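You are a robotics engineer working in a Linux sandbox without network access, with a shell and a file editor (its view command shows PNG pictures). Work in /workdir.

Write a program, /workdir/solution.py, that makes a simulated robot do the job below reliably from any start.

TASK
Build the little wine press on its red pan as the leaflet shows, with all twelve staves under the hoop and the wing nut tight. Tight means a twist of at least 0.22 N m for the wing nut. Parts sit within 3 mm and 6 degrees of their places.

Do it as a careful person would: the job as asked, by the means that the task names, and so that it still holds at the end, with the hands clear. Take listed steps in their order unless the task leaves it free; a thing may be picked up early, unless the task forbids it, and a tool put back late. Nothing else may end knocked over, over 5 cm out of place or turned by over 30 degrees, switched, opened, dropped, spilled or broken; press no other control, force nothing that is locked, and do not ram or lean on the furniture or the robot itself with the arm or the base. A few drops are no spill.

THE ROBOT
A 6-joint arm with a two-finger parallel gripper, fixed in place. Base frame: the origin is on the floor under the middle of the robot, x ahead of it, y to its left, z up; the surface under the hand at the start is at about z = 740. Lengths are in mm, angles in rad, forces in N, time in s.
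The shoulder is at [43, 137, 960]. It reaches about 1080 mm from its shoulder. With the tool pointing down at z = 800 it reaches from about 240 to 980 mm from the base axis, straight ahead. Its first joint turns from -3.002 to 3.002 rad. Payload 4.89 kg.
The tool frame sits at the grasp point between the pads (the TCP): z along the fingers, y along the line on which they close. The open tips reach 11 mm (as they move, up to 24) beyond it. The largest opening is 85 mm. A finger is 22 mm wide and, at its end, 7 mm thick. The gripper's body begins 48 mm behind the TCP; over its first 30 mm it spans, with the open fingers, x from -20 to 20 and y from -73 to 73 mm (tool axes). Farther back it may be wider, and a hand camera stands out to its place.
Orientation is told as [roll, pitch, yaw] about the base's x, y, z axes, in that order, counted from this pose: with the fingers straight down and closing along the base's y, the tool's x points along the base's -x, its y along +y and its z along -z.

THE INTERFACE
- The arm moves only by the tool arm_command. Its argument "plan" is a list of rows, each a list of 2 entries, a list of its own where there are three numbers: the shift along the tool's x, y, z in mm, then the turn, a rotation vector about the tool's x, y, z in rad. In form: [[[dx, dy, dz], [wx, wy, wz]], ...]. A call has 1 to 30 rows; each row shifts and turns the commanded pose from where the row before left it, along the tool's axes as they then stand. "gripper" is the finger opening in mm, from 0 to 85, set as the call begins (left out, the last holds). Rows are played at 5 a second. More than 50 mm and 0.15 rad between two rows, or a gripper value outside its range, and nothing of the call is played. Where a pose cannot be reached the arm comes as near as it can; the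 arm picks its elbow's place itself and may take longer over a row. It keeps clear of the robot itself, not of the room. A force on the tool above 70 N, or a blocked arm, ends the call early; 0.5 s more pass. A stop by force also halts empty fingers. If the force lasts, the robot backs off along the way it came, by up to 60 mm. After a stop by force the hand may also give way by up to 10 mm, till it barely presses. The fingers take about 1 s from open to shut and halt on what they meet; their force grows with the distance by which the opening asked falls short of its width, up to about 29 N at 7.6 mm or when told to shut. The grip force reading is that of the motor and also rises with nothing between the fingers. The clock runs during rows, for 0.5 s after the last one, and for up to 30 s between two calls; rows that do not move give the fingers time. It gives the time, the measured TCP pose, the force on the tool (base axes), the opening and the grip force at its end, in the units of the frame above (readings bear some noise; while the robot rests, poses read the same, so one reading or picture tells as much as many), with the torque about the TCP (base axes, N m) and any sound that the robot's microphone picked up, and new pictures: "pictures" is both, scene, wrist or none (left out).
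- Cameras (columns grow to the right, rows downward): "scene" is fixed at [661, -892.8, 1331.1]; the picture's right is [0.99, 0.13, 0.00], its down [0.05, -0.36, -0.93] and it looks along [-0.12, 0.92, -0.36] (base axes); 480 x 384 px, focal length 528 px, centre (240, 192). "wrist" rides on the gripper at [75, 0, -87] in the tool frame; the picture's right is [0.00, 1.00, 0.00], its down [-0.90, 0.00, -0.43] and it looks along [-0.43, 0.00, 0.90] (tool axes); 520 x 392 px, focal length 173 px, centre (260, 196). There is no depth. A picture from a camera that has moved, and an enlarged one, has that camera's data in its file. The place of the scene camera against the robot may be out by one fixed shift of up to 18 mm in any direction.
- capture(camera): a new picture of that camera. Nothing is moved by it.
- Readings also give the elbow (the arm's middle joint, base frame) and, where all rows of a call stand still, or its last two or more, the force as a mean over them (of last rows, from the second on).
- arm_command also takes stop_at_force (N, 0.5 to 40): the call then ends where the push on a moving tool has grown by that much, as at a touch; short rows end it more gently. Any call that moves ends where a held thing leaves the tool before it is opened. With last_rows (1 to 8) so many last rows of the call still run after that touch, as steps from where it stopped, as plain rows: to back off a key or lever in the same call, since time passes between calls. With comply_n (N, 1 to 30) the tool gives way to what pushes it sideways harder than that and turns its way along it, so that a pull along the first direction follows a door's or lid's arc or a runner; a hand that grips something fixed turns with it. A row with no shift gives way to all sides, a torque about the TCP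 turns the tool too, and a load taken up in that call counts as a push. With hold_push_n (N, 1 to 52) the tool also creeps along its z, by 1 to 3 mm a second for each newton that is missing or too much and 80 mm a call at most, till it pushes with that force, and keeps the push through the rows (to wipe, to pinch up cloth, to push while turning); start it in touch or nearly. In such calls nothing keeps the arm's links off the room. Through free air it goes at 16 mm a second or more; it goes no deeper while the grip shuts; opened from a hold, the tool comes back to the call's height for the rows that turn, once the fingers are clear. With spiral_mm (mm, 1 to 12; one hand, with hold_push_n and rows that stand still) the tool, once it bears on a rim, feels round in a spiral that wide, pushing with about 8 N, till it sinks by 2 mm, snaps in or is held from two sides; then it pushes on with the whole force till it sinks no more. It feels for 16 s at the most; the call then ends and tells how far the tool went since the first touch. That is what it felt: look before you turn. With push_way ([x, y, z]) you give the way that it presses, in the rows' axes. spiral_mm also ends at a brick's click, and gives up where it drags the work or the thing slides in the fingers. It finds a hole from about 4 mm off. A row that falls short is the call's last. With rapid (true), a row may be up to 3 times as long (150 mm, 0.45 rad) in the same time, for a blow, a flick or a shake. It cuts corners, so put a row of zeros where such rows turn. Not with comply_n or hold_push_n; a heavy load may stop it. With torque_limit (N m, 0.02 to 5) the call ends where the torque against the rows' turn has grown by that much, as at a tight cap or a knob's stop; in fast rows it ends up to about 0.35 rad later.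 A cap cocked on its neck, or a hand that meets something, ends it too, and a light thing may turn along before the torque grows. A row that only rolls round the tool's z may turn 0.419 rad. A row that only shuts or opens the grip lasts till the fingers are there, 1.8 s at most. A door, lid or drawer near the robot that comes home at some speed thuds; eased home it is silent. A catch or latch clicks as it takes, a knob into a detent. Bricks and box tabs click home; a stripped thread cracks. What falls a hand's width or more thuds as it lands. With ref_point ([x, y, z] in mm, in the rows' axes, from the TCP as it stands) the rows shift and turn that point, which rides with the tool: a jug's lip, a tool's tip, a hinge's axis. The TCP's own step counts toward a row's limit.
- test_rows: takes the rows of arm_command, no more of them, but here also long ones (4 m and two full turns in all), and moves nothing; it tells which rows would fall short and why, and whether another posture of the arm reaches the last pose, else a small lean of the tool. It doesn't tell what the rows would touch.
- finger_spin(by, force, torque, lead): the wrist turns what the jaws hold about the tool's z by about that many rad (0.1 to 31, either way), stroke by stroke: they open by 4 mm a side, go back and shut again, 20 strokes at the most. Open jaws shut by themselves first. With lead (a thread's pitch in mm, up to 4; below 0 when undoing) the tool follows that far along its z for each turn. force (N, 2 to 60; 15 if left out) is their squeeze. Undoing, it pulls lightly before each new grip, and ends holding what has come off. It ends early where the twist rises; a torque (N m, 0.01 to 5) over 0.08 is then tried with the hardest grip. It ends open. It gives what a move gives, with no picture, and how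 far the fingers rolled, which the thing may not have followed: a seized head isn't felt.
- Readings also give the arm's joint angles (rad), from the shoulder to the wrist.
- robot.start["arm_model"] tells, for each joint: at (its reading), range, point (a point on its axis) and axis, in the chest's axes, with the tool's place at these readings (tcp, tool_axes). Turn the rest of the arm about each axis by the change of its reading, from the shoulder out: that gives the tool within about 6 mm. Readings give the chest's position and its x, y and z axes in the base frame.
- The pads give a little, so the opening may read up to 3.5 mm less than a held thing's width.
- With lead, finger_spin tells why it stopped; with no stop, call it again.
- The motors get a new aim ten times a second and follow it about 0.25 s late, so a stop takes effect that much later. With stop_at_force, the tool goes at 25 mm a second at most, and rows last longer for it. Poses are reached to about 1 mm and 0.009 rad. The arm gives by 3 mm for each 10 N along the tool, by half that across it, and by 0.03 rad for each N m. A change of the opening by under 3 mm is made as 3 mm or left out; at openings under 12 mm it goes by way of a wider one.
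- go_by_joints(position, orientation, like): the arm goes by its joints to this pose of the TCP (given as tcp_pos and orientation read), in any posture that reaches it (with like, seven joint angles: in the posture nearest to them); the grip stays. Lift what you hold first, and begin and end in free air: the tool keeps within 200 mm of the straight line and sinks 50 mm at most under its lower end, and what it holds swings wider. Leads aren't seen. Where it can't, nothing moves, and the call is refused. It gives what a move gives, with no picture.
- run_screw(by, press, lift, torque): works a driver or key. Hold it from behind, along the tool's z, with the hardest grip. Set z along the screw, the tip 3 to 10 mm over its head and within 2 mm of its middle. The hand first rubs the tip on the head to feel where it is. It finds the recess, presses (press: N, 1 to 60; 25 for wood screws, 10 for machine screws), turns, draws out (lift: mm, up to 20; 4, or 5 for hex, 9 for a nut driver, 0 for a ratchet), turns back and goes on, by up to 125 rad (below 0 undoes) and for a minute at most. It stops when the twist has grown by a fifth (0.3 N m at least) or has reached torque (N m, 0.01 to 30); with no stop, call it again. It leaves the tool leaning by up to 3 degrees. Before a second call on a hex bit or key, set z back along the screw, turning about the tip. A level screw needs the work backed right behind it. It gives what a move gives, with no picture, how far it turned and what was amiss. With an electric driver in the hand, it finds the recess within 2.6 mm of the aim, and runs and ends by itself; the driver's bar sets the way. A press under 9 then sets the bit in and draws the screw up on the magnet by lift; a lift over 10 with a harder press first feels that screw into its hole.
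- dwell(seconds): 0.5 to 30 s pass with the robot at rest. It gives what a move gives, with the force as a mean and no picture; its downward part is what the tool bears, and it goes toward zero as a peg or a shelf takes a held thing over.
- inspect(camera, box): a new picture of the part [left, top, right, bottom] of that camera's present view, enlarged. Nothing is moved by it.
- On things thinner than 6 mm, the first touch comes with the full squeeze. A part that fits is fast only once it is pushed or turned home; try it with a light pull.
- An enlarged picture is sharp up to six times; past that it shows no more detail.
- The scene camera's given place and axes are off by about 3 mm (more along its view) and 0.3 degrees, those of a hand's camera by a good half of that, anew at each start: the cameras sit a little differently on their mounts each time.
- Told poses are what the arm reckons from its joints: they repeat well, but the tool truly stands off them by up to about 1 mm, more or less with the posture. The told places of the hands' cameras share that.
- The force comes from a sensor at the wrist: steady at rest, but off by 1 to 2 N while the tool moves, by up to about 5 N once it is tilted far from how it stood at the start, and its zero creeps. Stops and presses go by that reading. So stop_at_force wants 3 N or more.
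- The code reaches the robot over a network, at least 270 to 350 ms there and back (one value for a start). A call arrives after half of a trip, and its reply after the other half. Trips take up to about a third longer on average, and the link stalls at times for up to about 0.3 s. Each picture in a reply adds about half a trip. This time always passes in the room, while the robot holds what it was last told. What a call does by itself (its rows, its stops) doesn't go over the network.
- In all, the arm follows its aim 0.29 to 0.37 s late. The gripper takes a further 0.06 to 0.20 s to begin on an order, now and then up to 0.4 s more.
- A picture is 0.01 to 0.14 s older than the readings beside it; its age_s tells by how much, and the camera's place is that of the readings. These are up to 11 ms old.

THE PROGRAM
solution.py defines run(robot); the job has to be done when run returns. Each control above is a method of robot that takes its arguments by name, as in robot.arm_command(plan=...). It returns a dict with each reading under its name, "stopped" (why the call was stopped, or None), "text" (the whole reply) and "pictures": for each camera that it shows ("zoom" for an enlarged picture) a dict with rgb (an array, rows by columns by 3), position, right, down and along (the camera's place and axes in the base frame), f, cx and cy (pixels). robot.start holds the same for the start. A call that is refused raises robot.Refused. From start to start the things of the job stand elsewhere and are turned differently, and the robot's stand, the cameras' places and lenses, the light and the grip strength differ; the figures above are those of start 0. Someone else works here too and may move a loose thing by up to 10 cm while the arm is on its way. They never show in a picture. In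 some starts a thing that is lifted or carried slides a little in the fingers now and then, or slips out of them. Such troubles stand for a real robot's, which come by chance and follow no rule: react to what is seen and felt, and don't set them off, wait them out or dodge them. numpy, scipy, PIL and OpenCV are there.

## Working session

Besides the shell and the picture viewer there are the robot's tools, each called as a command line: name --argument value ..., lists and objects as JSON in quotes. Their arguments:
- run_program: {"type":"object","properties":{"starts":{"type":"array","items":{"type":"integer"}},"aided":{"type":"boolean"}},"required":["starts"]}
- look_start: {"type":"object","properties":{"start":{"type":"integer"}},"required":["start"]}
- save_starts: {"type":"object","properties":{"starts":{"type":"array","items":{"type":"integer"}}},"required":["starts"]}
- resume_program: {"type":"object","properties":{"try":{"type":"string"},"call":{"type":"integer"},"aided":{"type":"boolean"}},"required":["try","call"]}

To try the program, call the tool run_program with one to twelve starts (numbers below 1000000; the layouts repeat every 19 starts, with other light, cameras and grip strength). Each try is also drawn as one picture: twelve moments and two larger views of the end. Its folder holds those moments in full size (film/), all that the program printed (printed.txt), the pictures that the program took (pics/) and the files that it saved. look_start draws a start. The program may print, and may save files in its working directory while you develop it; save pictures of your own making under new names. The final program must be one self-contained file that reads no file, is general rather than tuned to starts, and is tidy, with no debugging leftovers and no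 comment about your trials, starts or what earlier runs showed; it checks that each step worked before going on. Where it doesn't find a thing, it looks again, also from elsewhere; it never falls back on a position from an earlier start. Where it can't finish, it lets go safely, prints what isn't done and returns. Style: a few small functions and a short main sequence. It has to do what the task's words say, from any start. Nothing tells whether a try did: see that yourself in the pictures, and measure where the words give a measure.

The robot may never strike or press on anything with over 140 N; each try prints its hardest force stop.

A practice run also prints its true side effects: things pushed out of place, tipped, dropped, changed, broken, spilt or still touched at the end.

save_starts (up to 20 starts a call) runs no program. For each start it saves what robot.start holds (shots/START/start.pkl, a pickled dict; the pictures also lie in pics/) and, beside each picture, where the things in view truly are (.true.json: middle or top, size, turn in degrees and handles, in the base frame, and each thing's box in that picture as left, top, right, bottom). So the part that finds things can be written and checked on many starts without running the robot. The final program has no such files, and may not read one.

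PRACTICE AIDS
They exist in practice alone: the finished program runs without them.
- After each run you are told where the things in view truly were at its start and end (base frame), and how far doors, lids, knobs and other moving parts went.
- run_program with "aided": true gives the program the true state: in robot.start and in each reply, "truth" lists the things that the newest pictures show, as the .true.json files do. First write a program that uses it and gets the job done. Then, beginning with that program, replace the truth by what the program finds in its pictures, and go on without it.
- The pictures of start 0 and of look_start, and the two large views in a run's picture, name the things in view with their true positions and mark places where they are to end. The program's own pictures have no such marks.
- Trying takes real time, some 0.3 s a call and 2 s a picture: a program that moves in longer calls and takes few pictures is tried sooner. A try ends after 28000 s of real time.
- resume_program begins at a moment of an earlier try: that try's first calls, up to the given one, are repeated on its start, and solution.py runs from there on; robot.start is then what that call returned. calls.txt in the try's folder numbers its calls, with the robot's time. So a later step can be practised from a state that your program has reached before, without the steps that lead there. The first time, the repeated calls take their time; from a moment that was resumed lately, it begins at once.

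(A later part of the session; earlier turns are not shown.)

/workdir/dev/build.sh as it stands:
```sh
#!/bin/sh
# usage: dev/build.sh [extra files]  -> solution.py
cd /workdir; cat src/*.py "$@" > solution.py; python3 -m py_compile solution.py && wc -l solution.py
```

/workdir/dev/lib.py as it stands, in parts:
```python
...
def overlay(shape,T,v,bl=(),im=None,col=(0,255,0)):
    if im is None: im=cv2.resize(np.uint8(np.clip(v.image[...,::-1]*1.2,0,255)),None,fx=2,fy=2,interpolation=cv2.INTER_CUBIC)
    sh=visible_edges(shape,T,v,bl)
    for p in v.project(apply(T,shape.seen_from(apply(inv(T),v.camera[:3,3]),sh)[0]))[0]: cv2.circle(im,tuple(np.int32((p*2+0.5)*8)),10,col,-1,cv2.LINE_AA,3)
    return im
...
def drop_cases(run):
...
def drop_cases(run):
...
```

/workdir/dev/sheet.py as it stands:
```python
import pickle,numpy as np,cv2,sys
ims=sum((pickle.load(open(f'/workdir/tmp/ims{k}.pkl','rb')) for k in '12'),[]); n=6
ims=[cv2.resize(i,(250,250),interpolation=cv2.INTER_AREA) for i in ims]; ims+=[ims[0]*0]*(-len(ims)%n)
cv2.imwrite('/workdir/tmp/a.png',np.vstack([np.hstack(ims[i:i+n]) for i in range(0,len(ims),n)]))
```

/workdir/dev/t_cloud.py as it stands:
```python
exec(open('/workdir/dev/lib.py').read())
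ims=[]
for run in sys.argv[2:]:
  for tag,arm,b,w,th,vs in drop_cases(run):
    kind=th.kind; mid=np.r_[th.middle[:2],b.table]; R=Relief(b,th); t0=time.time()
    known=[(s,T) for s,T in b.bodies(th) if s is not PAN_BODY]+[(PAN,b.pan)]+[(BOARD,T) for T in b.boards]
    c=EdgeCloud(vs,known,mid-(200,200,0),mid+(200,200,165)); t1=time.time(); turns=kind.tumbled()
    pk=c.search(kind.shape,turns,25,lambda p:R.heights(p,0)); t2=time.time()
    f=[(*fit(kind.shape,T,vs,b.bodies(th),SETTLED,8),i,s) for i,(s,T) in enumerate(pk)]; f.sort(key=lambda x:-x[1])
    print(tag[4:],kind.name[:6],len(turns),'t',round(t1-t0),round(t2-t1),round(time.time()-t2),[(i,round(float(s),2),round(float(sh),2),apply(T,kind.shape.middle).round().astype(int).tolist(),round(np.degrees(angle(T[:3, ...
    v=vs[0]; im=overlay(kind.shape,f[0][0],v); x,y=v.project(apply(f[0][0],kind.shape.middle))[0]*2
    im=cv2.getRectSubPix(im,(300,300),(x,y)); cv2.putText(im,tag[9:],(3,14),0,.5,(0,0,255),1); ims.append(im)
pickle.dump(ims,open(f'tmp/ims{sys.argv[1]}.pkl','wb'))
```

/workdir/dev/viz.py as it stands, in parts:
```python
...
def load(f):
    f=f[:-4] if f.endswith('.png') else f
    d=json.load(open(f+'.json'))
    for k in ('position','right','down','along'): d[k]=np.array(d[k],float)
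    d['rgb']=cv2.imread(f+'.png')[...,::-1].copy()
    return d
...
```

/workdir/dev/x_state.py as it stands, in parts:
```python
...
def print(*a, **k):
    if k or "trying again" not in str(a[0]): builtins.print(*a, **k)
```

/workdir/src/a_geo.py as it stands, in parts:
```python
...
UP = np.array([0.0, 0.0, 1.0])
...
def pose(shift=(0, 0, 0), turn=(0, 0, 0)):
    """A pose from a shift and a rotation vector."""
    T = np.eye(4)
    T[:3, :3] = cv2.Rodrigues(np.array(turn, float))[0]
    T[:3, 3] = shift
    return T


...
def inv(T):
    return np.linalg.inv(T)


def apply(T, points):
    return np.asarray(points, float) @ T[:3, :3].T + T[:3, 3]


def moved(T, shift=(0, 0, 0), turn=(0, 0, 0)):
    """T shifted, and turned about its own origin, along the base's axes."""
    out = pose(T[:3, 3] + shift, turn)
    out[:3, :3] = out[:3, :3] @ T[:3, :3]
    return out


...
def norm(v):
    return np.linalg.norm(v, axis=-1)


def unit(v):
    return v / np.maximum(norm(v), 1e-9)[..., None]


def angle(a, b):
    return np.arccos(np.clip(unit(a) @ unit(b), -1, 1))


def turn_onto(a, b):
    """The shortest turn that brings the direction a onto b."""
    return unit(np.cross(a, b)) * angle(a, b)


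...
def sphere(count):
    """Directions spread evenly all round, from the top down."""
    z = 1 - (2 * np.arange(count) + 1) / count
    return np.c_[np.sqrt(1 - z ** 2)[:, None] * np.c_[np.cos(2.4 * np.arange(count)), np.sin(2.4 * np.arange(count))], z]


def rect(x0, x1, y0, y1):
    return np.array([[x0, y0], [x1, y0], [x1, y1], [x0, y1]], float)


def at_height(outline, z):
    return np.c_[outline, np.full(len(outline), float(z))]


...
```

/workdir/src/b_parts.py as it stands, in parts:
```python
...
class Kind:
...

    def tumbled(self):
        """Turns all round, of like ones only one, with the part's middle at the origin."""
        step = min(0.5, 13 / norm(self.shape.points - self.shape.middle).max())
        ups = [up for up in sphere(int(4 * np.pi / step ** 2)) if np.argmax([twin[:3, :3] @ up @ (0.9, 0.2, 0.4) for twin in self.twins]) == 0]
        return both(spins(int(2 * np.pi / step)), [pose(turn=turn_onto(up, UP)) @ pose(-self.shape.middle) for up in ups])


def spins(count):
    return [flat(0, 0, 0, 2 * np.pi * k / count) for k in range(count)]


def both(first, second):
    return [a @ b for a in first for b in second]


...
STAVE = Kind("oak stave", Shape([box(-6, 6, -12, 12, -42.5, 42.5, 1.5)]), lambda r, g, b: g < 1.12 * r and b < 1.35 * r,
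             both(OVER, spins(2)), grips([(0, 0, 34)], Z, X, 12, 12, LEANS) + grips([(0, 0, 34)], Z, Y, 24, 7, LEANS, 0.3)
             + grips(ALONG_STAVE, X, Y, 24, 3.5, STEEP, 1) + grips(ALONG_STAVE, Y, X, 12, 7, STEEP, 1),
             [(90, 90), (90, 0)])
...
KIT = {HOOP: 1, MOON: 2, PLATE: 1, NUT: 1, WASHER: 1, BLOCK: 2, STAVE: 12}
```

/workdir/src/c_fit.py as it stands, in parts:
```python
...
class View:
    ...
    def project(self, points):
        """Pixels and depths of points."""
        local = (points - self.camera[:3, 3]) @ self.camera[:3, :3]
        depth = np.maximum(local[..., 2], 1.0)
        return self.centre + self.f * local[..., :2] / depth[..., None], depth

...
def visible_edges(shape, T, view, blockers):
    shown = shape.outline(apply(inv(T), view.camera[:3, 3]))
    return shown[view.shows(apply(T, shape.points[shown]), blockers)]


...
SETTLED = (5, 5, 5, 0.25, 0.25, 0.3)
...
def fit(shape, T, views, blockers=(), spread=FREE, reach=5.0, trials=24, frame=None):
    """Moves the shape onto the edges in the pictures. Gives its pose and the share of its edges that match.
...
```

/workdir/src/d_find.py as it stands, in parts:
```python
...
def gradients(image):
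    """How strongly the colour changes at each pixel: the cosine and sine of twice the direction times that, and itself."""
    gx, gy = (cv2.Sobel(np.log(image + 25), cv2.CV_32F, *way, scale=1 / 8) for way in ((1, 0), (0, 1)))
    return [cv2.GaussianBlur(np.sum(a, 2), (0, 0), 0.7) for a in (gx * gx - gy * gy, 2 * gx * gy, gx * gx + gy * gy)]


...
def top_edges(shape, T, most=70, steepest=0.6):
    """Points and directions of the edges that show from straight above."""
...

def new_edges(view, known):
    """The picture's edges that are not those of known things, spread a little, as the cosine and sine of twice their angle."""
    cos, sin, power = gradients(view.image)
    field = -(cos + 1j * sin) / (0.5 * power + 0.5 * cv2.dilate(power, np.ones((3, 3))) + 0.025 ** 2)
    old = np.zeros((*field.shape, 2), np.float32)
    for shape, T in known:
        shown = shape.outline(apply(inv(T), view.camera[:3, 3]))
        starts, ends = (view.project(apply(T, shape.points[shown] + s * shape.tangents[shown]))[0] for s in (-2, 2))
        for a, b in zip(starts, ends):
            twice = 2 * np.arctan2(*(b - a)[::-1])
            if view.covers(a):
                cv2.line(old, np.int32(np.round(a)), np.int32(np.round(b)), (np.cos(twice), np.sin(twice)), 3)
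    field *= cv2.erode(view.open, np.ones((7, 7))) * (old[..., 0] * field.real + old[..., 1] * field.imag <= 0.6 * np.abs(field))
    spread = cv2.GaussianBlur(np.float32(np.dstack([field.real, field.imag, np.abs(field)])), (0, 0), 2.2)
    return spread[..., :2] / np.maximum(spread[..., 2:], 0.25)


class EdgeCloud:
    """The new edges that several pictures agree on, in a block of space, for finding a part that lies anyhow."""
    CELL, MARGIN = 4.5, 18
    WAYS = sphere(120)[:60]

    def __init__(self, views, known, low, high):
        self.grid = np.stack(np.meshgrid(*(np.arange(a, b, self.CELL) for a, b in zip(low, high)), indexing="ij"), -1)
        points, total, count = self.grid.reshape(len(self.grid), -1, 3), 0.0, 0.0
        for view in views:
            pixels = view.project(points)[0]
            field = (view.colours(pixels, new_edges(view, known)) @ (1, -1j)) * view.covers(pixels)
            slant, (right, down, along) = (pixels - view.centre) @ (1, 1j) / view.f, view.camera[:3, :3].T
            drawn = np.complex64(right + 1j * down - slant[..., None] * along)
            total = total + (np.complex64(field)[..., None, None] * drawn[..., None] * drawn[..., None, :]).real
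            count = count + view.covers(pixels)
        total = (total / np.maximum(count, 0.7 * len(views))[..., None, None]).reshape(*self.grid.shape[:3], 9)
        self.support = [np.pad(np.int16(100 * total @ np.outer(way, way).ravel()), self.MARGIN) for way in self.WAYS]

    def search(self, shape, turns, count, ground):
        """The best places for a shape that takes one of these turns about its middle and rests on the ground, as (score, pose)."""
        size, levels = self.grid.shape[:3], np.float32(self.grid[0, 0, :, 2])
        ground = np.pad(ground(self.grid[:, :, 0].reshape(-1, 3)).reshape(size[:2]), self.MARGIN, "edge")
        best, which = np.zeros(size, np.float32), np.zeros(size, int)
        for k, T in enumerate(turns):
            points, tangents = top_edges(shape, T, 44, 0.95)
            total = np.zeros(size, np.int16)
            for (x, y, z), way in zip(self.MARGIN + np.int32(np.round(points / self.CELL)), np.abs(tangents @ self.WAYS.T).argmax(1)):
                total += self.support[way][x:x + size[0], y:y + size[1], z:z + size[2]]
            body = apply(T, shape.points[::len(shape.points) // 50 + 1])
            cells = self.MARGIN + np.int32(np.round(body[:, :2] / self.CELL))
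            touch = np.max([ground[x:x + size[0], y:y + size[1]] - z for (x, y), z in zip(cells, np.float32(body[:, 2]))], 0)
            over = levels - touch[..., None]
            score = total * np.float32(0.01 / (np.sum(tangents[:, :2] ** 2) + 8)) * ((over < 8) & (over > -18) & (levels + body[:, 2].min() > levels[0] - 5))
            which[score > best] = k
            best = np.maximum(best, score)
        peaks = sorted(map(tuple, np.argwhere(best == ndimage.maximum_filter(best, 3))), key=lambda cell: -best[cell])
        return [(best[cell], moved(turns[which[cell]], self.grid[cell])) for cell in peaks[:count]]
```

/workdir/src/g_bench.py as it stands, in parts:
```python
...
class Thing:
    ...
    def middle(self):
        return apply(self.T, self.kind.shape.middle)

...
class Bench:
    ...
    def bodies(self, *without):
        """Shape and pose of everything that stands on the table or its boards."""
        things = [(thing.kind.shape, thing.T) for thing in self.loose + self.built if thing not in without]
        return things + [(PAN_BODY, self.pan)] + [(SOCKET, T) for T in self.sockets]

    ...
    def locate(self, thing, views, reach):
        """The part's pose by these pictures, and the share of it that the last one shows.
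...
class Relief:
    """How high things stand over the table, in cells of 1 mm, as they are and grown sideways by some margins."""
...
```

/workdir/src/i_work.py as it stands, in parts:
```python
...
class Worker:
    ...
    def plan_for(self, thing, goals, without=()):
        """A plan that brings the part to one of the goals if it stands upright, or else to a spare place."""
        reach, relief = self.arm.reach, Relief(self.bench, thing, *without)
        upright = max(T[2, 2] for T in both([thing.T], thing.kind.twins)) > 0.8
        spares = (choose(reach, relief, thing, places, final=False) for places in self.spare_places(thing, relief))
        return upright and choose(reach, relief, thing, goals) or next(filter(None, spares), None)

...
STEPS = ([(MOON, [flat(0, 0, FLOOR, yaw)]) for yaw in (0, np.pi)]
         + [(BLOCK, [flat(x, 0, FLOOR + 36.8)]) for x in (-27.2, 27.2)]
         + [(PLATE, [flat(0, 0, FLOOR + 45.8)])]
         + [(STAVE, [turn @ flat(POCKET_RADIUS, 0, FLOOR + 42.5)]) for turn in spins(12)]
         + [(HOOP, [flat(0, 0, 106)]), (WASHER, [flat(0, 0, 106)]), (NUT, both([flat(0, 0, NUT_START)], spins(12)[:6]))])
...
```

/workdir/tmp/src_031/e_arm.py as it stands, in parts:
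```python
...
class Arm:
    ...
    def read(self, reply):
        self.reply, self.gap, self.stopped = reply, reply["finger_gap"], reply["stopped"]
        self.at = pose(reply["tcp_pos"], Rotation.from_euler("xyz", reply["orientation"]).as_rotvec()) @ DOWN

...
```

View /workdir/tmp/a.png

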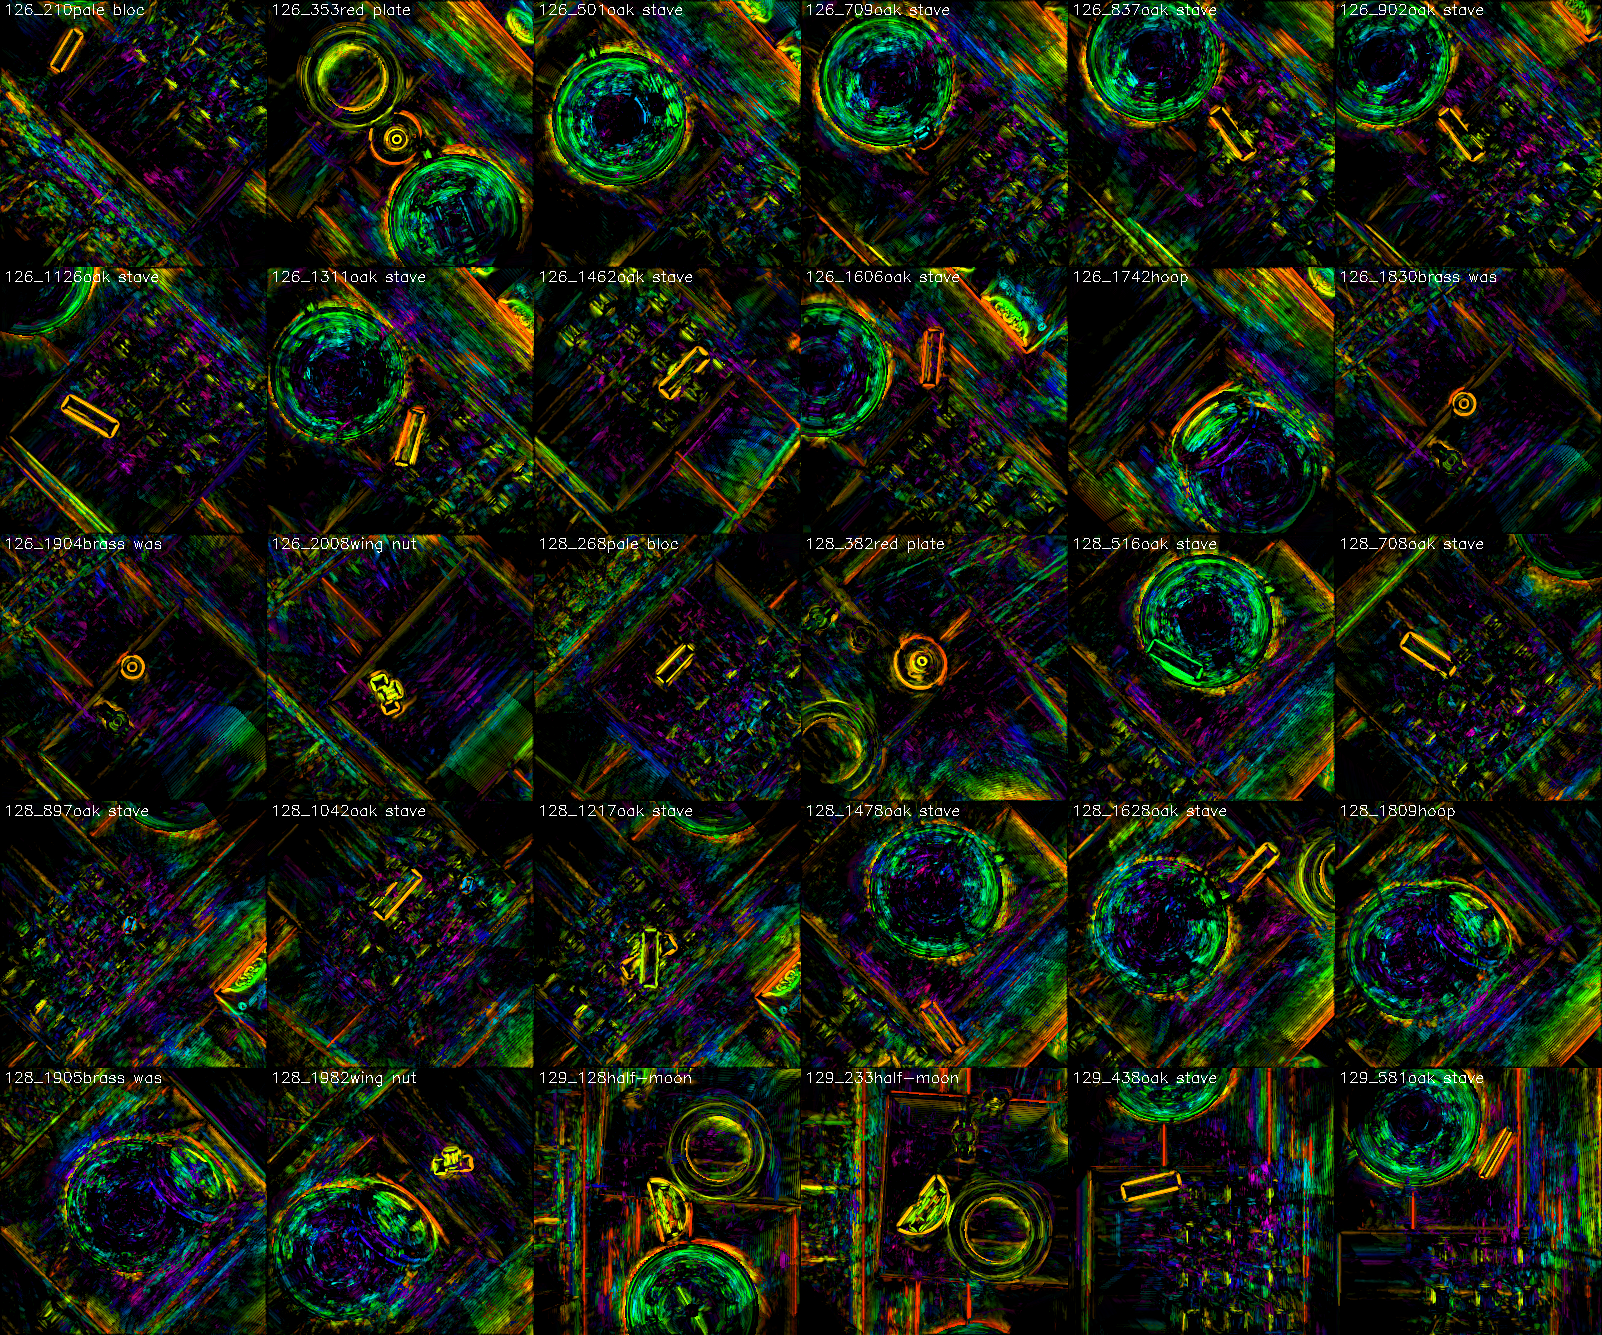

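```bash
cd /workdir; python3 - <<'EOF'
s=open('src/d_find.py').read()
s=s[:s.index('def new_edges(')]+'''class EdgeCloud:
    """The edges over the known things that pictures from all round agree on, for finding a part that lies anyhow."""
    CELL, COUNT, LEVELS, MARGIN, WAYS = 4.5, 90, 38, 18, 8

    def __init__(self, views, middle, ground):
        self.low = middle - self.CELL * np.array([self.COUNT / 2, self.COUNT / 2, 0])
        fine = self.low[:2] + self.CELL / 3 * (np.indices((3 * self.COUNT,) * 2).T - 1)
        ground = ground(fine.reshape(-1, 2)).reshape(fine.shape[:2])
        heights = self.low[2] + self.CELL / 2 * (np.arange(2 * self.LEVELS) - 0.5)
        field = self.agreed(views, fine, heights) * (heights[:, None, None] > cv2.dilate(ground, np.ones((5, 5))) + 3)
        self.ground, self.support = np.pad(ground[1::3, 1::3], self.MARGIN, "edge"), []
        for way in np.arange(self.WAYS) * np.pi / self.WAYS:
            support = (field * np.complex64(-np.exp(-2j * way))).real.reshape(self.LEVELS, 2, self.COUNT, 3, self.COUNT, 3).max((1, 3, 5))
            support = np.maximum(support, SOFT * ndimage.maximum_filter(support, 3))
            self.support.append(np.pad(np.int16(100 * (support - CENTRE * ndimage.uniform_filter(support, 9))), self.MARGIN))

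    @staticmethod
    def agreed(views, grid, heights):
        """Edge directions in level layers. An edge of a picture counts only where the others agree with it most."""
        size, corners = grid.shape[1::-1], np.int32(rect(0, len(grid) - 1, 0, len(grid) - 1))
        warps = [[cv2.getPerspectiveTransform(np.float32(corners), np.float32(view.project(at_height(grid[corners[:, 1], corners[:, 0]], z))[0]))
                  for z in heights] for view in views]

        def level(image, warp, border=cv2.BORDER_CONSTANT):
            return cv2.warpPerspective(image, warp, size, flags=cv2.INTER_LINEAR | cv2.WARP_INVERSE_MAP, borderMode=border)

        field, count = np.zeros((len(heights), *size), np.complex64), np.zeros((len(heights), *size), np.float32)
        for view, layers in zip(views, warps):
            for k, warp in enumerate(layers):
                cos, sin, power = gradients(level(view.image, warp, cv2.BORDER_REPLICATE))
                seen = cv2.erode(level(view.open, warp), np.ones((3, 3))) > 0.9
                field[k] += seen * (cos + 1j * sin) / (0.3 * power + 0.7 * cv2.dilate(power, np.ones((3, 3))) + FLOOR_ ** 2)
                count[k] += seen
        field /= np.maximum(count, 0.75 * len(views))
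        strength, wins = np.abs(field), 0.0
        for view, layers in zip(views, warps):
            best = np.max([cv2.warpPerspective(layer, warp, view.open.shape[::-1]) for layer, warp in zip(strength, layers)], 0)
            wins = wins + np.minimum(1, strength / (np.array([level(best, warp) for warp in layers]) + 1e-3)) ** POWER
        return field * wins / len(views)

    def search(self, shape, turns, count):
        """The best places for a shape that takes one of these turns about its middle and rests on something, as (score, pose)."""
        size, levels = (self.LEVELS, self.COUNT, self.COUNT), np.float32(self.low[2] + self.CELL * np.arange(self.LEVELS))[:, None, None]
        best, which = np.zeros(size, np.float32), np.zeros(size, int)
        for k, T in enumerate(turns):
            points, tangents = top_edges(shape, T, 44, STEEPEST)
            ways = np.int32(np.round(np.arctan2(tangents[:, 1], tangents[:, 0]) * self.WAYS / np.pi)) % self.WAYS
            total = np.zeros(size, np.int16)
            for (x, y, z), way in zip(self.MARGIN + np.int32(np.round(points / self.CELL)), ways):
                total += self.support[way][z:z + size[0], y:y + size[1], x:x + size[2]]
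            body = apply(T, shape.points[::len(shape.points) // 50 + 1])
            cells = self.MARGIN + np.int32(np.round(body[:, :2] / self.CELL))
            touch = np.max([self.ground[y:y + size[1], x:x + size[2]] - z for (x, y), z in zip(cells, np.float32(body[:, 2]))], 0)
            rests = (levels < touch + 8) & (levels > touch - 18) & (levels + body[:, 2].min() > levels[0] - 6)
            score = total * np.float32(0.01 / (len(points) + 8)) * rests
            which[score > best] = k
            best = np.maximum(best, score)
        peaks = sorted(map(tuple, np.argwhere((best > 0) & (best == ndimage.maximum_filter(best, 3)))), key=lambda cell: -best[cell])
        return [(best[cell], moved(turns[which[cell]], self.low + self.CELL * np.array(cell[::-1]))) for cell in peaks[:count]]
SOFT, CENTRE, FLOOR_, POWER, STEEPEST = 0.7, 1.0, 0.04, 4, 0.8
'''
open('src/d_find.py','w').write(s)
open('dev/t_cloud.py','w').write('''exec(open('/workdir/dev/lib.py').read())
import os
exec(os.environ.get('SET',''))
ims=[]; res={}
for run in sys.argv[2:]:
  for tag,arm,b,w,th,vs in drop_cases(run):
    if os.environ.get('ONLY') and not any(tag.endswith(x) or x==th.kind.name.split()[-1] for x in os.environ['ONLY'].split()): continue
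    kind=th.kind; mid=np.r_[th.middle[:2],b.table]; R=Relief(b,th); t0=time.time(); vs=vs[:8]
    c=EdgeCloud(vs,mid,lambda p:R.heights(p,0)); t1=time.time(); turns=kind.tumbled()
    pk=c.search(kind.shape,turns,25); t2=time.time()
    f=[(*fit(kind.shape,T,vs,b.bodies(th),SETTLED,8),i,s) for i,(s,T) in enumerate(pk)]; f.sort(key=lambda x:-x[1]); T,sh,i,s=f[0]
    m=apply(T,kind.shape.middle); other=next((x for x in f if norm(apply(x[0],kind.shape.middle)-m)>25),(0,0,0,0))
    print(tag[9:],kind.name.split()[-1],'#%d %.2f/%.2f sh %.2f/%.2f z %d tilt %d'%(i,s,pk[0][0],sh,other[1],m[2]-b.table,np.degrees(angle(T[:3,2],UP))),'t',round(t1-t0),round(t2-t1),round(time.time()-t2),flush=True)
    res[tag]=(T,sh)
    v=max(vs,key=lambda v:len(visible_edges(kind.shape,T,v,b.bodies(th)))); im=overlay(kind.shape,T,v); x,y=v.project(m)[0]*2
    im=cv2.getRectSubPix(im,(360,360),(x,y)); cv2.putText(im,tag[9:]+' %.2f'%sh,(3,24),0,.8,(255,0,0),2); ims.append((tag,sh,im))
pickle.dump(ims,open(f'tmp/ims{sys.argv[1]}.pkl','wb')); pickle.dump(res,open(f'tmp/res{sys.argv[1]}.pkl','wb'))
''')
open('dev/sheet.py','w').write('''import pickle,numpy as np,cv2,sys
ims=sum((pickle.load(open(f'/workdir/tmp/ims{k}.pkl','rb')) for k in '12'),[]); n=7; top=float(sys.argv[1]) if len(sys.argv)>1 else 9
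ims=[cv2.resize(i,(220,220),interpolation=cv2.INTER_AREA) for t,s,i in ims if s<top]; ims+=[ims[0]*0]*(-len(ims)%n)
cv2.imwrite('/workdir/tmp/a.png',np.vstack([np.hstack(ims[i:i+n]) for i in range(0,len(ims),n)]))
''')
open('dev/both.sh','w').write('''#!/bin/sh
cd /workdir; export OMP_NUM_THREADS=1 OPENBLAS_NUM_THREADS=1
python3 dev/$1 1 035_start126 035_start128 035_start129 > tmp/c1.txt 2>&1 &
python3 dev/$1 2 035_start127 035_start130 035_start131 > tmp/c2.txt 2>&1; wait; paste -d'|' tmp/c1.txt tmp/c2.txt
''')
EOF
chmod +x dev/both.sh; time dev/both.sh t_cloud.py
```

```text
126_210 block #7 0.11/0.34 sh 0.76/0.64 z 18 tilt 90 t 6 1 2|127_129 board #0 0.30/0.30 sh 0.66/0.25 z 25 tilt 0 t 6 24 3
126_353 plate #0 0.18/0.18 sh 0.29/0.24 z 10 tilt 164 t 6 0 3|127_282 block #0 0.35/0.35 sh 0.76/0.48 z 8 tilt 90 t 5 0 2
126_501 stave #0 0.21/0.21 sh 0.67/0.42 z 55 tilt 77 t 6 2 2|127_555 stave #0 0.36/0.36 sh 0.46/0.41 z 92 tilt 4 t 5 2 2
126_709 stave #1 0.28/0.32 sh 0.71/0.45 z 41 tilt 12 t 6 2 2|127_684 stave #0 0.26/0.26 sh 0.69/0.48 z 21 tilt 89 t 5 2 2
126_837 stave #0 0.36/0.36 sh 0.71/0.41 z 15 tilt 89 t 5 2 2|127_821 stave #0 0.35/0.35 sh 0.70/0.40 z 15 tilt 90 t 6 2 2
126_902 stave #0 0.36/0.36 sh 0.71/0.32 z 15 tilt 89 t 5 2 2|127_959 stave #1 0.17/0.23 sh 0.66/0.65 z 15 tilt 90 t 6 2 2
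126_1126 stave #0 0.41/0.41 sh 0.84/0.34 z 15 tilt 90 t 5 2 2|127_1145 stave #0 0.34/0.34 sh 0.73/0.38 z 62 tilt 89 t 6 2 2
126_1311 stave #0 0.27/0.27 sh 0.56/0.49 z 15 tilt 83 t 5 2 2|127_1348 stave #0 0.36/0.36 sh 0.69/0.65 z 16 tilt 90 t 6 2 2
126_1462 stave #0 0.33/0.33 sh 0.76/0.35 z 15 tilt 90 t 6 2 2|127_1726 hoop #0 0.21/0.21 sh 0.25/0.15 z 13 tilt 176 t 6 3 6
126_1606 stave #0 0.34/0.34 sh 0.69/0.46 z 4 tilt 90 t 6 2 2|127_2952 nut #0 0.37/0.37 sh 0.68/0.28 z 25 tilt 0 t 6 2 2
126_1742 hoop #1 0.15/0.16 sh 0.72/0.22 z 68 tilt 59 t 6 3 6|130_251 block #10 0.10/0.13 sh 0.47/0.40 z 5 tilt 55 t 5 0 2
126_1830 washer #12 0.09/0.17 sh 0.37/0.29 z 13 tilt 95 t 5 0 2|130_372 stave #1 0.39/0.39 sh 0.73/0.51 z 56 tilt 90 t 5 2 2
126_1904 washer #12 0.10/0.17 sh 0.33/0.29 z 13 tilt 84 t 5 0 2|130_671 stave #0 0.36/0.36 sh 0.72/0.41 z 4 tilt 90 t 5 2 2
126_2008 nut #0 0.35/0.35 sh 0.73/0.19 z 22 tilt 90 t 5 2 2|130_908 stave #0 0.31/0.31 sh 0.73/0.33 z 36 tilt 89 t 5 2 2
128_268 block #0 0.35/0.35 sh 0.68/0.42 z 17 tilt 89 t 5 0 2|130_1192 stave #0 0.17/0.17 sh 0.51/0.40 z 33 tilt 51 t 5 2 2
128_382 plate #0 0.18/0.18 sh 0.61/0.21 z 3 tilt 167 t 5 0 2|130_1346 stave #2 0.16/0.18 sh 0.63/0.44 z 5 tilt 88 t 5 2 2
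128_516 stave #1 0.35/0.35 sh 0.65/0.34 z 56 tilt 89 t 5 2 2|130_1607 stave #0 0.30/0.30 sh 0.73/0.48 z 11 tilt 89 t 5 2 2
128_708 stave #0 0.35/0.35 sh 0.83/0.29 z 15 tilt 90 t 5 2 2|130_1756 stave #6 0.19/0.24 sh 0.65/0.39 z 67 tilt 72 t 6 2 2
128_897 stave #0 0.30/0.30 sh 0.59/0.43 z 51 tilt 0 t 6 2 2|130_1980 stave #0 0.19/0.19 sh 0.43/0.40 z 37 tilt 52 t 6 2 2
128_1042 stave #0 0.32/0.32 sh 0.72/0.49 z 15 tilt 90 t 6 2 2|130_2250 hoop #0 0.21/0.21 sh 0.28/0.19 z 12 tilt 176 t 5 3 6
128_1217 stave #0 0.31/0.31 sh 0.60/0.42 z 31 tilt 89 t 6 2 2|130_3484 nut #0 0.31/0.31 sh 0.77/0.22 z 21 tilt 89 t 5 2 3
128_1478 stave #1 0.16/0.27 sh 0.62/0.62 z 80 tilt 42 t 5 2 2|130_3558 nut #0 0.27/0.27 sh 0.76/0.21 z 21 tilt 90 t 5 2 3
128_1628 stave #3 0.15/0.25 sh 0.62/0.55 z 80 tilt 42 t 6 2 2|131_132 board #0 0.27/0.27 sh 0.64/0.28 z 21 tilt 13 t 6 20 3
128_1809 hoop #0 0.15/0.15 sh 0.63/0.35 z 66 tilt 56 t 5 2 5|131_352 block #8 0.12/0.16 sh 0.54/0.53 z 39 tilt 83 t 5 1 2
128_1905 washer #5 0.14/0.20 sh 0.58/0.32 z 49 tilt 67 t 5 0 2|131_608 stave #1 0.34/0.36 sh 0.64/0.50 z 92 tilt 10 t 6 2 2
128_1982 nut #0 0.32/0.32 sh 0.66/0.26 z 21 tilt 89 t 5 2 3|131_1402 stave #3 0.26/0.36 sh 0.64/0.40 z 10 tilt 89 t 5 2 2
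129_128 board #0 0.26/0.26 sh 0.70/0.38 z 23 tilt 7 t 5 21 3|131_1639 stave #0 0.27/0.27 sh 0.70/0.44 z 87 tilt 34 t 5 2 2
129_233 board #0 0.29/0.29 sh 0.70/0.24 z 25 tilt 0 t 6 20 3|131_1744 stave #0 0.23/0.23 sh 0.70/0.52 z 21 tilt 89 t 5 2 2
129_438 stave #0 0.37/0.37 sh 0.81/0.50 z 15 tilt 89 t 5 2 2|131_2030 stave #1 0.26/0.26 sh 0.72/0.30 z 21 tilt 89 t 5 2 2
129_581 stave #0 0.29/0.29 sh 0.66/0.38 z 11 tilt 89 t 5 2 2|131_4135 stave #2 0.24/0.29 sh 0.70/0.67 z 72 tilt 41 t 5 2 2
129_841 stave #0 0.39/0.39 sh 0.68/0.46 z 76 tilt 0 t 5 2 2|131_4298 hoop #0 0.14/0.14 sh 0.68/0.21 z 79 tilt 55 t 5 2 4
129_967 stave #0 0.39/0.39 sh 0.81/0.32 z 15 tilt 90 t 5 2 2|131_5452 nut #0 0.33/0.33 sh 0.69/0.21 z 21 tilt 89 t 5 2 3
129_1103 stave #0 0.29/0.29 sh 0.75/0.36 z 21 tilt 90 t 5 2 2|
129_1206 stave #0 0.39/0.39 sh 0.83/0.70 z 15 tilt 89 t 5 2 1|
129_1649 hoop #0 0.15/0.15 sh 0.68/0.19 z 67 tilt 58 t 4 2 4|
129_2799 nut #0 0.16/0.16 sh 0.24/0.22 z 102 tilt 13 t 4 2 3|
real	6m19.037s
user	11m54.718s
sys	0m12.888s
```

```bash
cd /workdir; python3 - <<'EOF'
s=open('src/b_parts.py').read()
old=s[s.index('    def tumbled(self):'):s.index('def spins(')]
new='''    def tumbled(self):
        """Turns of the part about its middle, spread evenly all round; of like ones only one."""
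        step, ups = min(0.4, 13 / norm(self.shape.points - self.shape.middle).max()), []
        twins = np.array(self.twins)[:, :3, :3]
        for up in [rest[2, :3] for rest in self.rests] + list(sphere(1500)):
            if not ups or np.max(twins @ up @ np.transpose(ups)) < np.cos(0.9 * step):
                ups.append(up)
        return both(spins(int(2 * np.pi / step)), [pose(turn=turn_onto(up, UP)) @ pose(-self.shape.middle) for up in ups])


'''
s=s.replace(old,new); open('src/b_parts.py','w').write(s)
s=open('src/a_geo.py').read()
s=s.replace("return unit(np.cross(a, b)) * angle(a, b)","return unit(np.cross(a, b) + (1e-6, 0, 0)) * angle(a, b)"); open('src/a_geo.py','w').write(s)
EOF
python3 - <<'EOF'
exec(open('/workdir/dev/lib.py').read())
for k in KIT: t=time.time(); print(k.name,len(k.tumbled()),round(time.time()-t,2))
EOF
cp tmp/ims1.pkl tmp/all1.pkl; cp tmp/ims2.pkl tmp/all2.pkl; cp tmp/res1.pkl tmp/allres1.pkl; cp tmp/res2.pkl tmp/allres2.pkl
ONLY="plate washer hoop _2799 _251 _352 _555 _1192 _1980 _1311 _897 _1478 _4135" dev/both.sh t_cloud.py; python3 dev/sheet.py
```

```text
hoop 864 0.01
half-moon board 5400 0.04
red plate 198 0.01
wing nut 704 0.01
brass washer 75 0.01
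pale block 192 0.01
oak stave 798 0.02
126_353 plate #0 0.27/0.27 sh 0.70/0.26 z 15 tilt 8 t 5 1 3|127_555 stave #0 0.41/0.41 sh 0.63/0.40 z 92 tilt 0 t 5 2 2
126_1311 stave #0 0.29/0.29 sh 0.53/0.48 z 13 tilt 98 t 5 2 2|127_1726 hoop #0 0.40/0.40 sh 0.81/0.14 z 17 tilt 0 t 6 4 5
126_1742 hoop #0 0.15/0.15 sh 0.72/0.19 z 68 tilt 59 t 6 3 5|130_251 block #12 0.10/0.15 sh 0.46/0.44 z 6 tilt 6 t 6 1 2
126_1830 washer #0 0.39/0.39 sh 0.76/0.37 z 13 tilt 0 t 6 0 2|130_1192 stave #0 0.19/0.19 sh 0.51/0.47 z 33 tilt 51 t 6 2 2
126_1904 washer #0 0.39/0.39 sh 0.78/0.35 z 14 tilt 1 t 5 0 2|130_1980 stave #0 0.21/0.21 sh 0.68/0.46 z 34 tilt 51 t 5 2 2
128_382 plate #0 0.28/0.28 sh 0.67/0.22 z 17 tilt 12 t 5 1 2|130_2250 hoop #0 0.42/0.42 sh 0.87/0.17 z 17 tilt 0 t 5 3 6
128_897 stave #1 0.31/0.32 sh 0.59/0.41 z 51 tilt 0 t 5 2 2|131_352 block #19 0.10/0.15 sh 0.59/0.48 z 43 tilt 12 t 6 1 2
128_1478 stave #0 0.31/0.31 sh 0.63/0.38 z 4 tilt 90 t 6 2 2|131_4135 stave #6 0.19/0.36 sh 0.70/0.68 z 72 tilt 41 t 5 3 2
128_1809 hoop #0 0.16/0.16 sh 0.63/0.29 z 66 tilt 56 t 6 4 6|131_4298 hoop #0 0.13/0.13 sh 0.68/0.17 z 79 tilt 55 t 6 4 5
128_1905 washer #19 0.13/0.23 sh 0.48/0.42 z 48 tilt 105 t 6 0 2|
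129_1649 hoop #0 0.15/0.15 sh 0.68/0.18 z 67 tilt 58 t 5 4 5|
129_2799 nut #0 0.17/0.17 sh 0.60/0.24 z 107 tilt 47 t 6 3 3|
```

View /workdir/tmp/a.png

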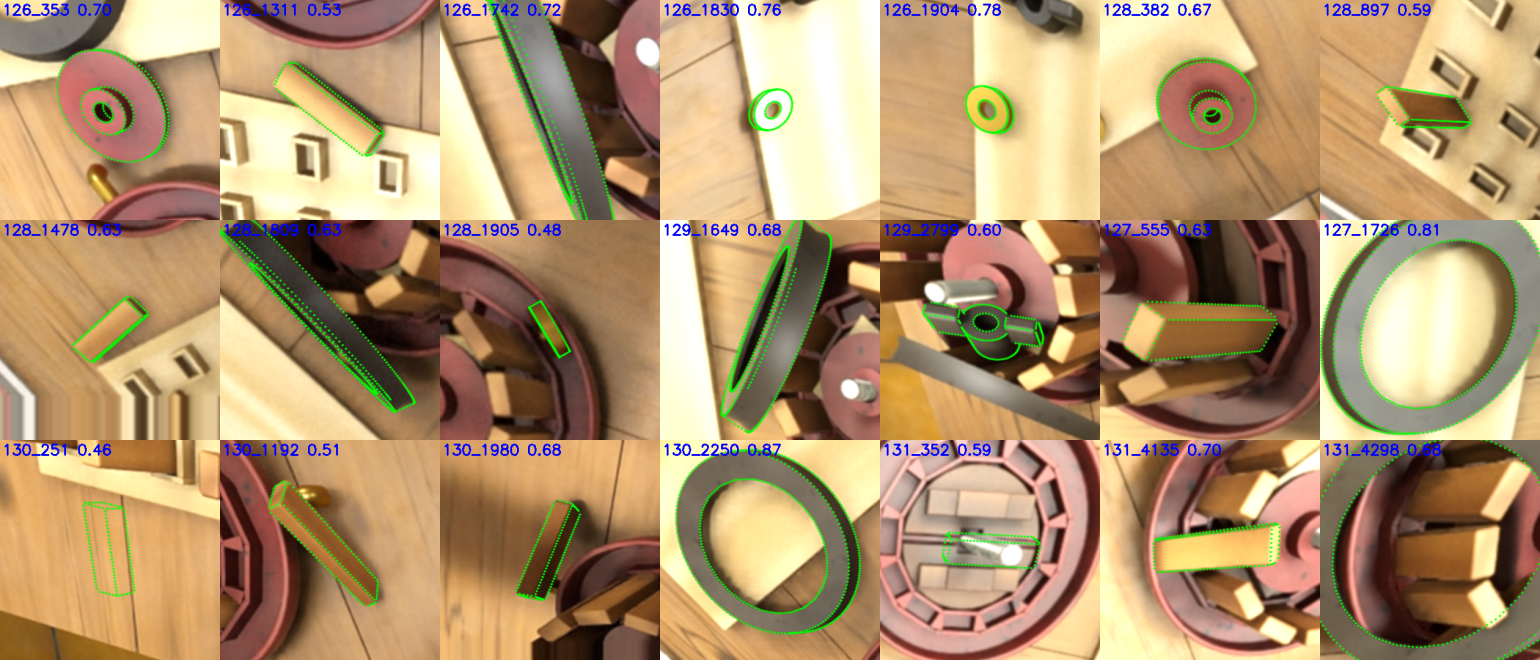

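```bash
cd /workdir; python3 - <<'EOF'
import pickle
r={}
for f in ('allres1','allres2','res1','res2'): r.update(pickle.load(open(f'tmp/{f}.pkl','rb')))
pickle.dump(r,open('tmp/found035.pkl','wb'))
EOF
cat > dev/t_grip.py <<'EOF'
exec(open('/workdir/dev/lib.py').read())
import os
found=pickle.load(open('tmp/found035.pkl','rb')); out=[]
for run in sys.argv[2:]:
  for tag,arm,b,w,th,vs in drop_cases(run):
    if os.environ.get('ONLY') and not any(tag.endswith(x) or x==th.kind.name.split()[-1] for x in os.environ['ONLY'].split()): continue
    if tag[-7:] in ('130_251','131_352'): continue
    th.T=found[tag][0]; th.T=b.locate(th,vs[:8],3)[0]; goals=both([b.pan],STEPS[len(b.built)][1]); t0=time.time(); steps=[]
    where='r%d z%d t%d'%(norm((th.middle-b.pan[:3,3])[:2]),th.middle[2]-b.table,np.degrees(angle(th.T[:3,2],UP)))
    for _ in range(4):
        p=w.plan_for(th,goals)
        if not p: steps.append('NONE'); break
        steps.append('w%d:%d>%d'%(p.grip.width,*(np.degrees(angle(T[:3,2],-UP)) for T in (p.tool,p.goal@p.grip.tool))))
        if p.final: break
        th.T=getattr(p,'after',p.goal)
    if len(steps)>2 or 'NONE' in steps or os.environ.get('ONLY'): print(tag[9:],th.kind.name.split()[-1],where,*steps,'%.0fs'%(time.time()-t0),flush=True)
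EOF
time dev/both.sh t_grip.py
```

```text
126_210 block r339 z19 t89 NONE 2s|127_821 stave r244 z16 t90 NONE 3s
128_1042 stave r306 z16 t90 w24:0>0 w24:67>23 w12:0>0 4s|127_959 stave r243 z16 t89 NONE 3s
128_1905 washer r82 z49 t112 NONE 1s|127_1348 stave r243 z16 t90 NONE 3s
129_1103 stave r351 z22 t89 NONE 3s|131_4135 stave r59 z72 t41 w24:59>9 w24:67>23 w12:0>0 5s
129_2799 nut r25 z107 t47 NONE 4s|
real	0m45.018s
user	1m23.204s
sys	0m2.393s
```

```bash
cd /workdir; python3 - <<'EOF'
import cv2,numpy as np,glob
ims=[]
for s in (127,129,130,131):
    fs=sorted(glob.glob(f'runs/035_start{s}/film/*')); print(fs[-3:])
im=cv2.imread('runs/035_start131/film.png'); print(im.shape); h=im.shape[0]
cv2.imwrite('tmp/a.png',im[int(h*0.55):])
EOF
```

```text
['runs/035_start127/film/09_1895s.png', 'runs/035_start127/film/10_2515s.png', 'runs/035_start127/film/11_3030s.png']
['runs/035_start129/film/09_1955s.png', 'runs/035_start129/film/10_2417s.png', 'runs/035_start129/film/11_2872s.png']
['runs/035_start130/film/09_2322s.png', 'runs/035_start130/film/10_3248s.png', 'runs/035_start130/film/11_3714s.png']
['runs/035_start131/film/09_4211s.png', 'runs/035_start131/film/10_4925s.png', 'runs/035_start131/film/11_5690s.png']
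(1000, 1280, 3)
```

View /workdir/tmp/a.png

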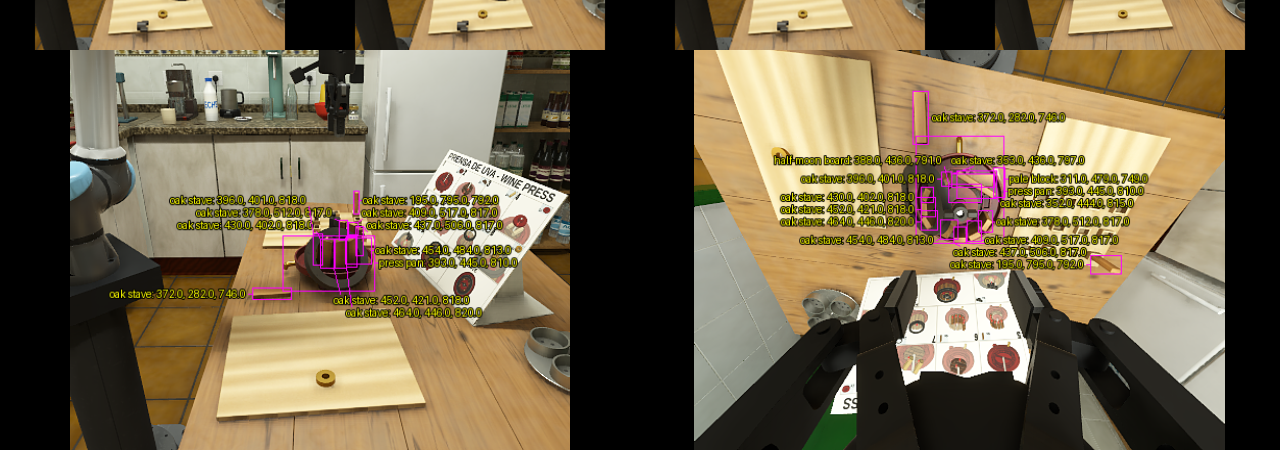

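```bash
cd /workdir; cat > tmp/t.py <<'EOF'
exec(open('/workdir/dev/lib.py').read())
found=pickle.load(open('tmp/found035.pkl','rb')); ims=[]
for run,ts in (('035_start127',('821','1348')),('035_start129',('1103',)),('035_start130',('1980',))):
  for tag,arm,b,w,th,vs in drop_cases(run):
    if tag.split('_')[-1] not in ts: continue
    th.T=found[tag][0]; th.T=b.locate(th,vs[:8],3)[0]; goals=both([b.pan],STEPS[len(b.built)][1])
    others=[t for t in b.loose if t is not th and t.kind is STAVE]; p=w.plan_for(th,goals,others); R=Relief(b,th)
    print(tag,p and p.cost,apply(inv(b.boards[0]),th.middle).round(),norm((th.middle-arm.reach.shoulder)[:2]).round())
    x,y=R.cells(th.middle[None])[0]; im=cv2.cvtColor(np.uint8(np.clip((R.maps[0]-b.table)*4,0,255)),cv2.COLOR_GRAY2BGR)
    for c in R.cells(th.points): im[c[1],c[0]]=(0,255,0)
    ims.append(cv2.resize(im[y-90:y+90,x-90:x+90][::-1],None,fx=2,fy=2,interpolation=0))
cv2.imwrite('tmp/a.png',np.hstack(ims))
EOF
python3 tmp/t.py; grep -n -A12 "1980 MISHAP" runs/035_start130/log.txt | cut -c1-150
```

```text
035_start127_821 None [ 25. -41.  16.] 743.0
035_start127_1348 None [ 25. -41.  16.] 743.0
035_start129_1103 3.3441730043693227 [25. 38. 22.] 738.0
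035_start130_1980 3.3706341488618605 [ -57. -263.   36.] 566.0
316:1980 MISHAP the part slipped out of the fingers
317-1988 seen oak stave 0.08 [-1.0, -0.0, 0.0, -0.1, 0.1, 2.7]
318-2019 candidates [(0.54, 0.29, [495.0, 389.0, 773.0]), (0.42, 0.24, [518.0, 647.0, 750.0]), (0.43, 0.11, [457.0, 733.0, 750.0])]
319-2027 seen oak stave 0.25 [-0.2, 2.7, -1.2, 0.5, -0.1, -1.8]
320-2031 seen oak stave 0.42 [-0.8, -7.6, -0.7, 5.0, -4.4, -2.6]
321-2031 candidates [(0.61, 0.4, [464.0, 584.0, 750.0]), (0.51, 0.38, [205.0, 718.0, 790.0]), (0.41, 0.32, [213.0, 717.0, 794.0])]
322-2054 seen oak stave 0.61 [-0.7, 2.4, -0.0, 0.0, -0.0, -0.1]
323-2054 MISHAP the fingers find no room round it
324-2085 seen oak stave 0.62 [-2.0, -2.1, 1.5, -0.2, -0.1, 17.4]
325-2085 MISHAP the fingers find no room round it
326-2131 stock 0.71
327-boards [[280.0, 669.0], [733.0, 252.0]] [0.33 0.49 0.49]
328-racked [0.14, 0.17, 0.18, 0.19, 0.19, 0.2, 0.21, 0.24, 0.24, 0.24, 0.31, 0.33]
```

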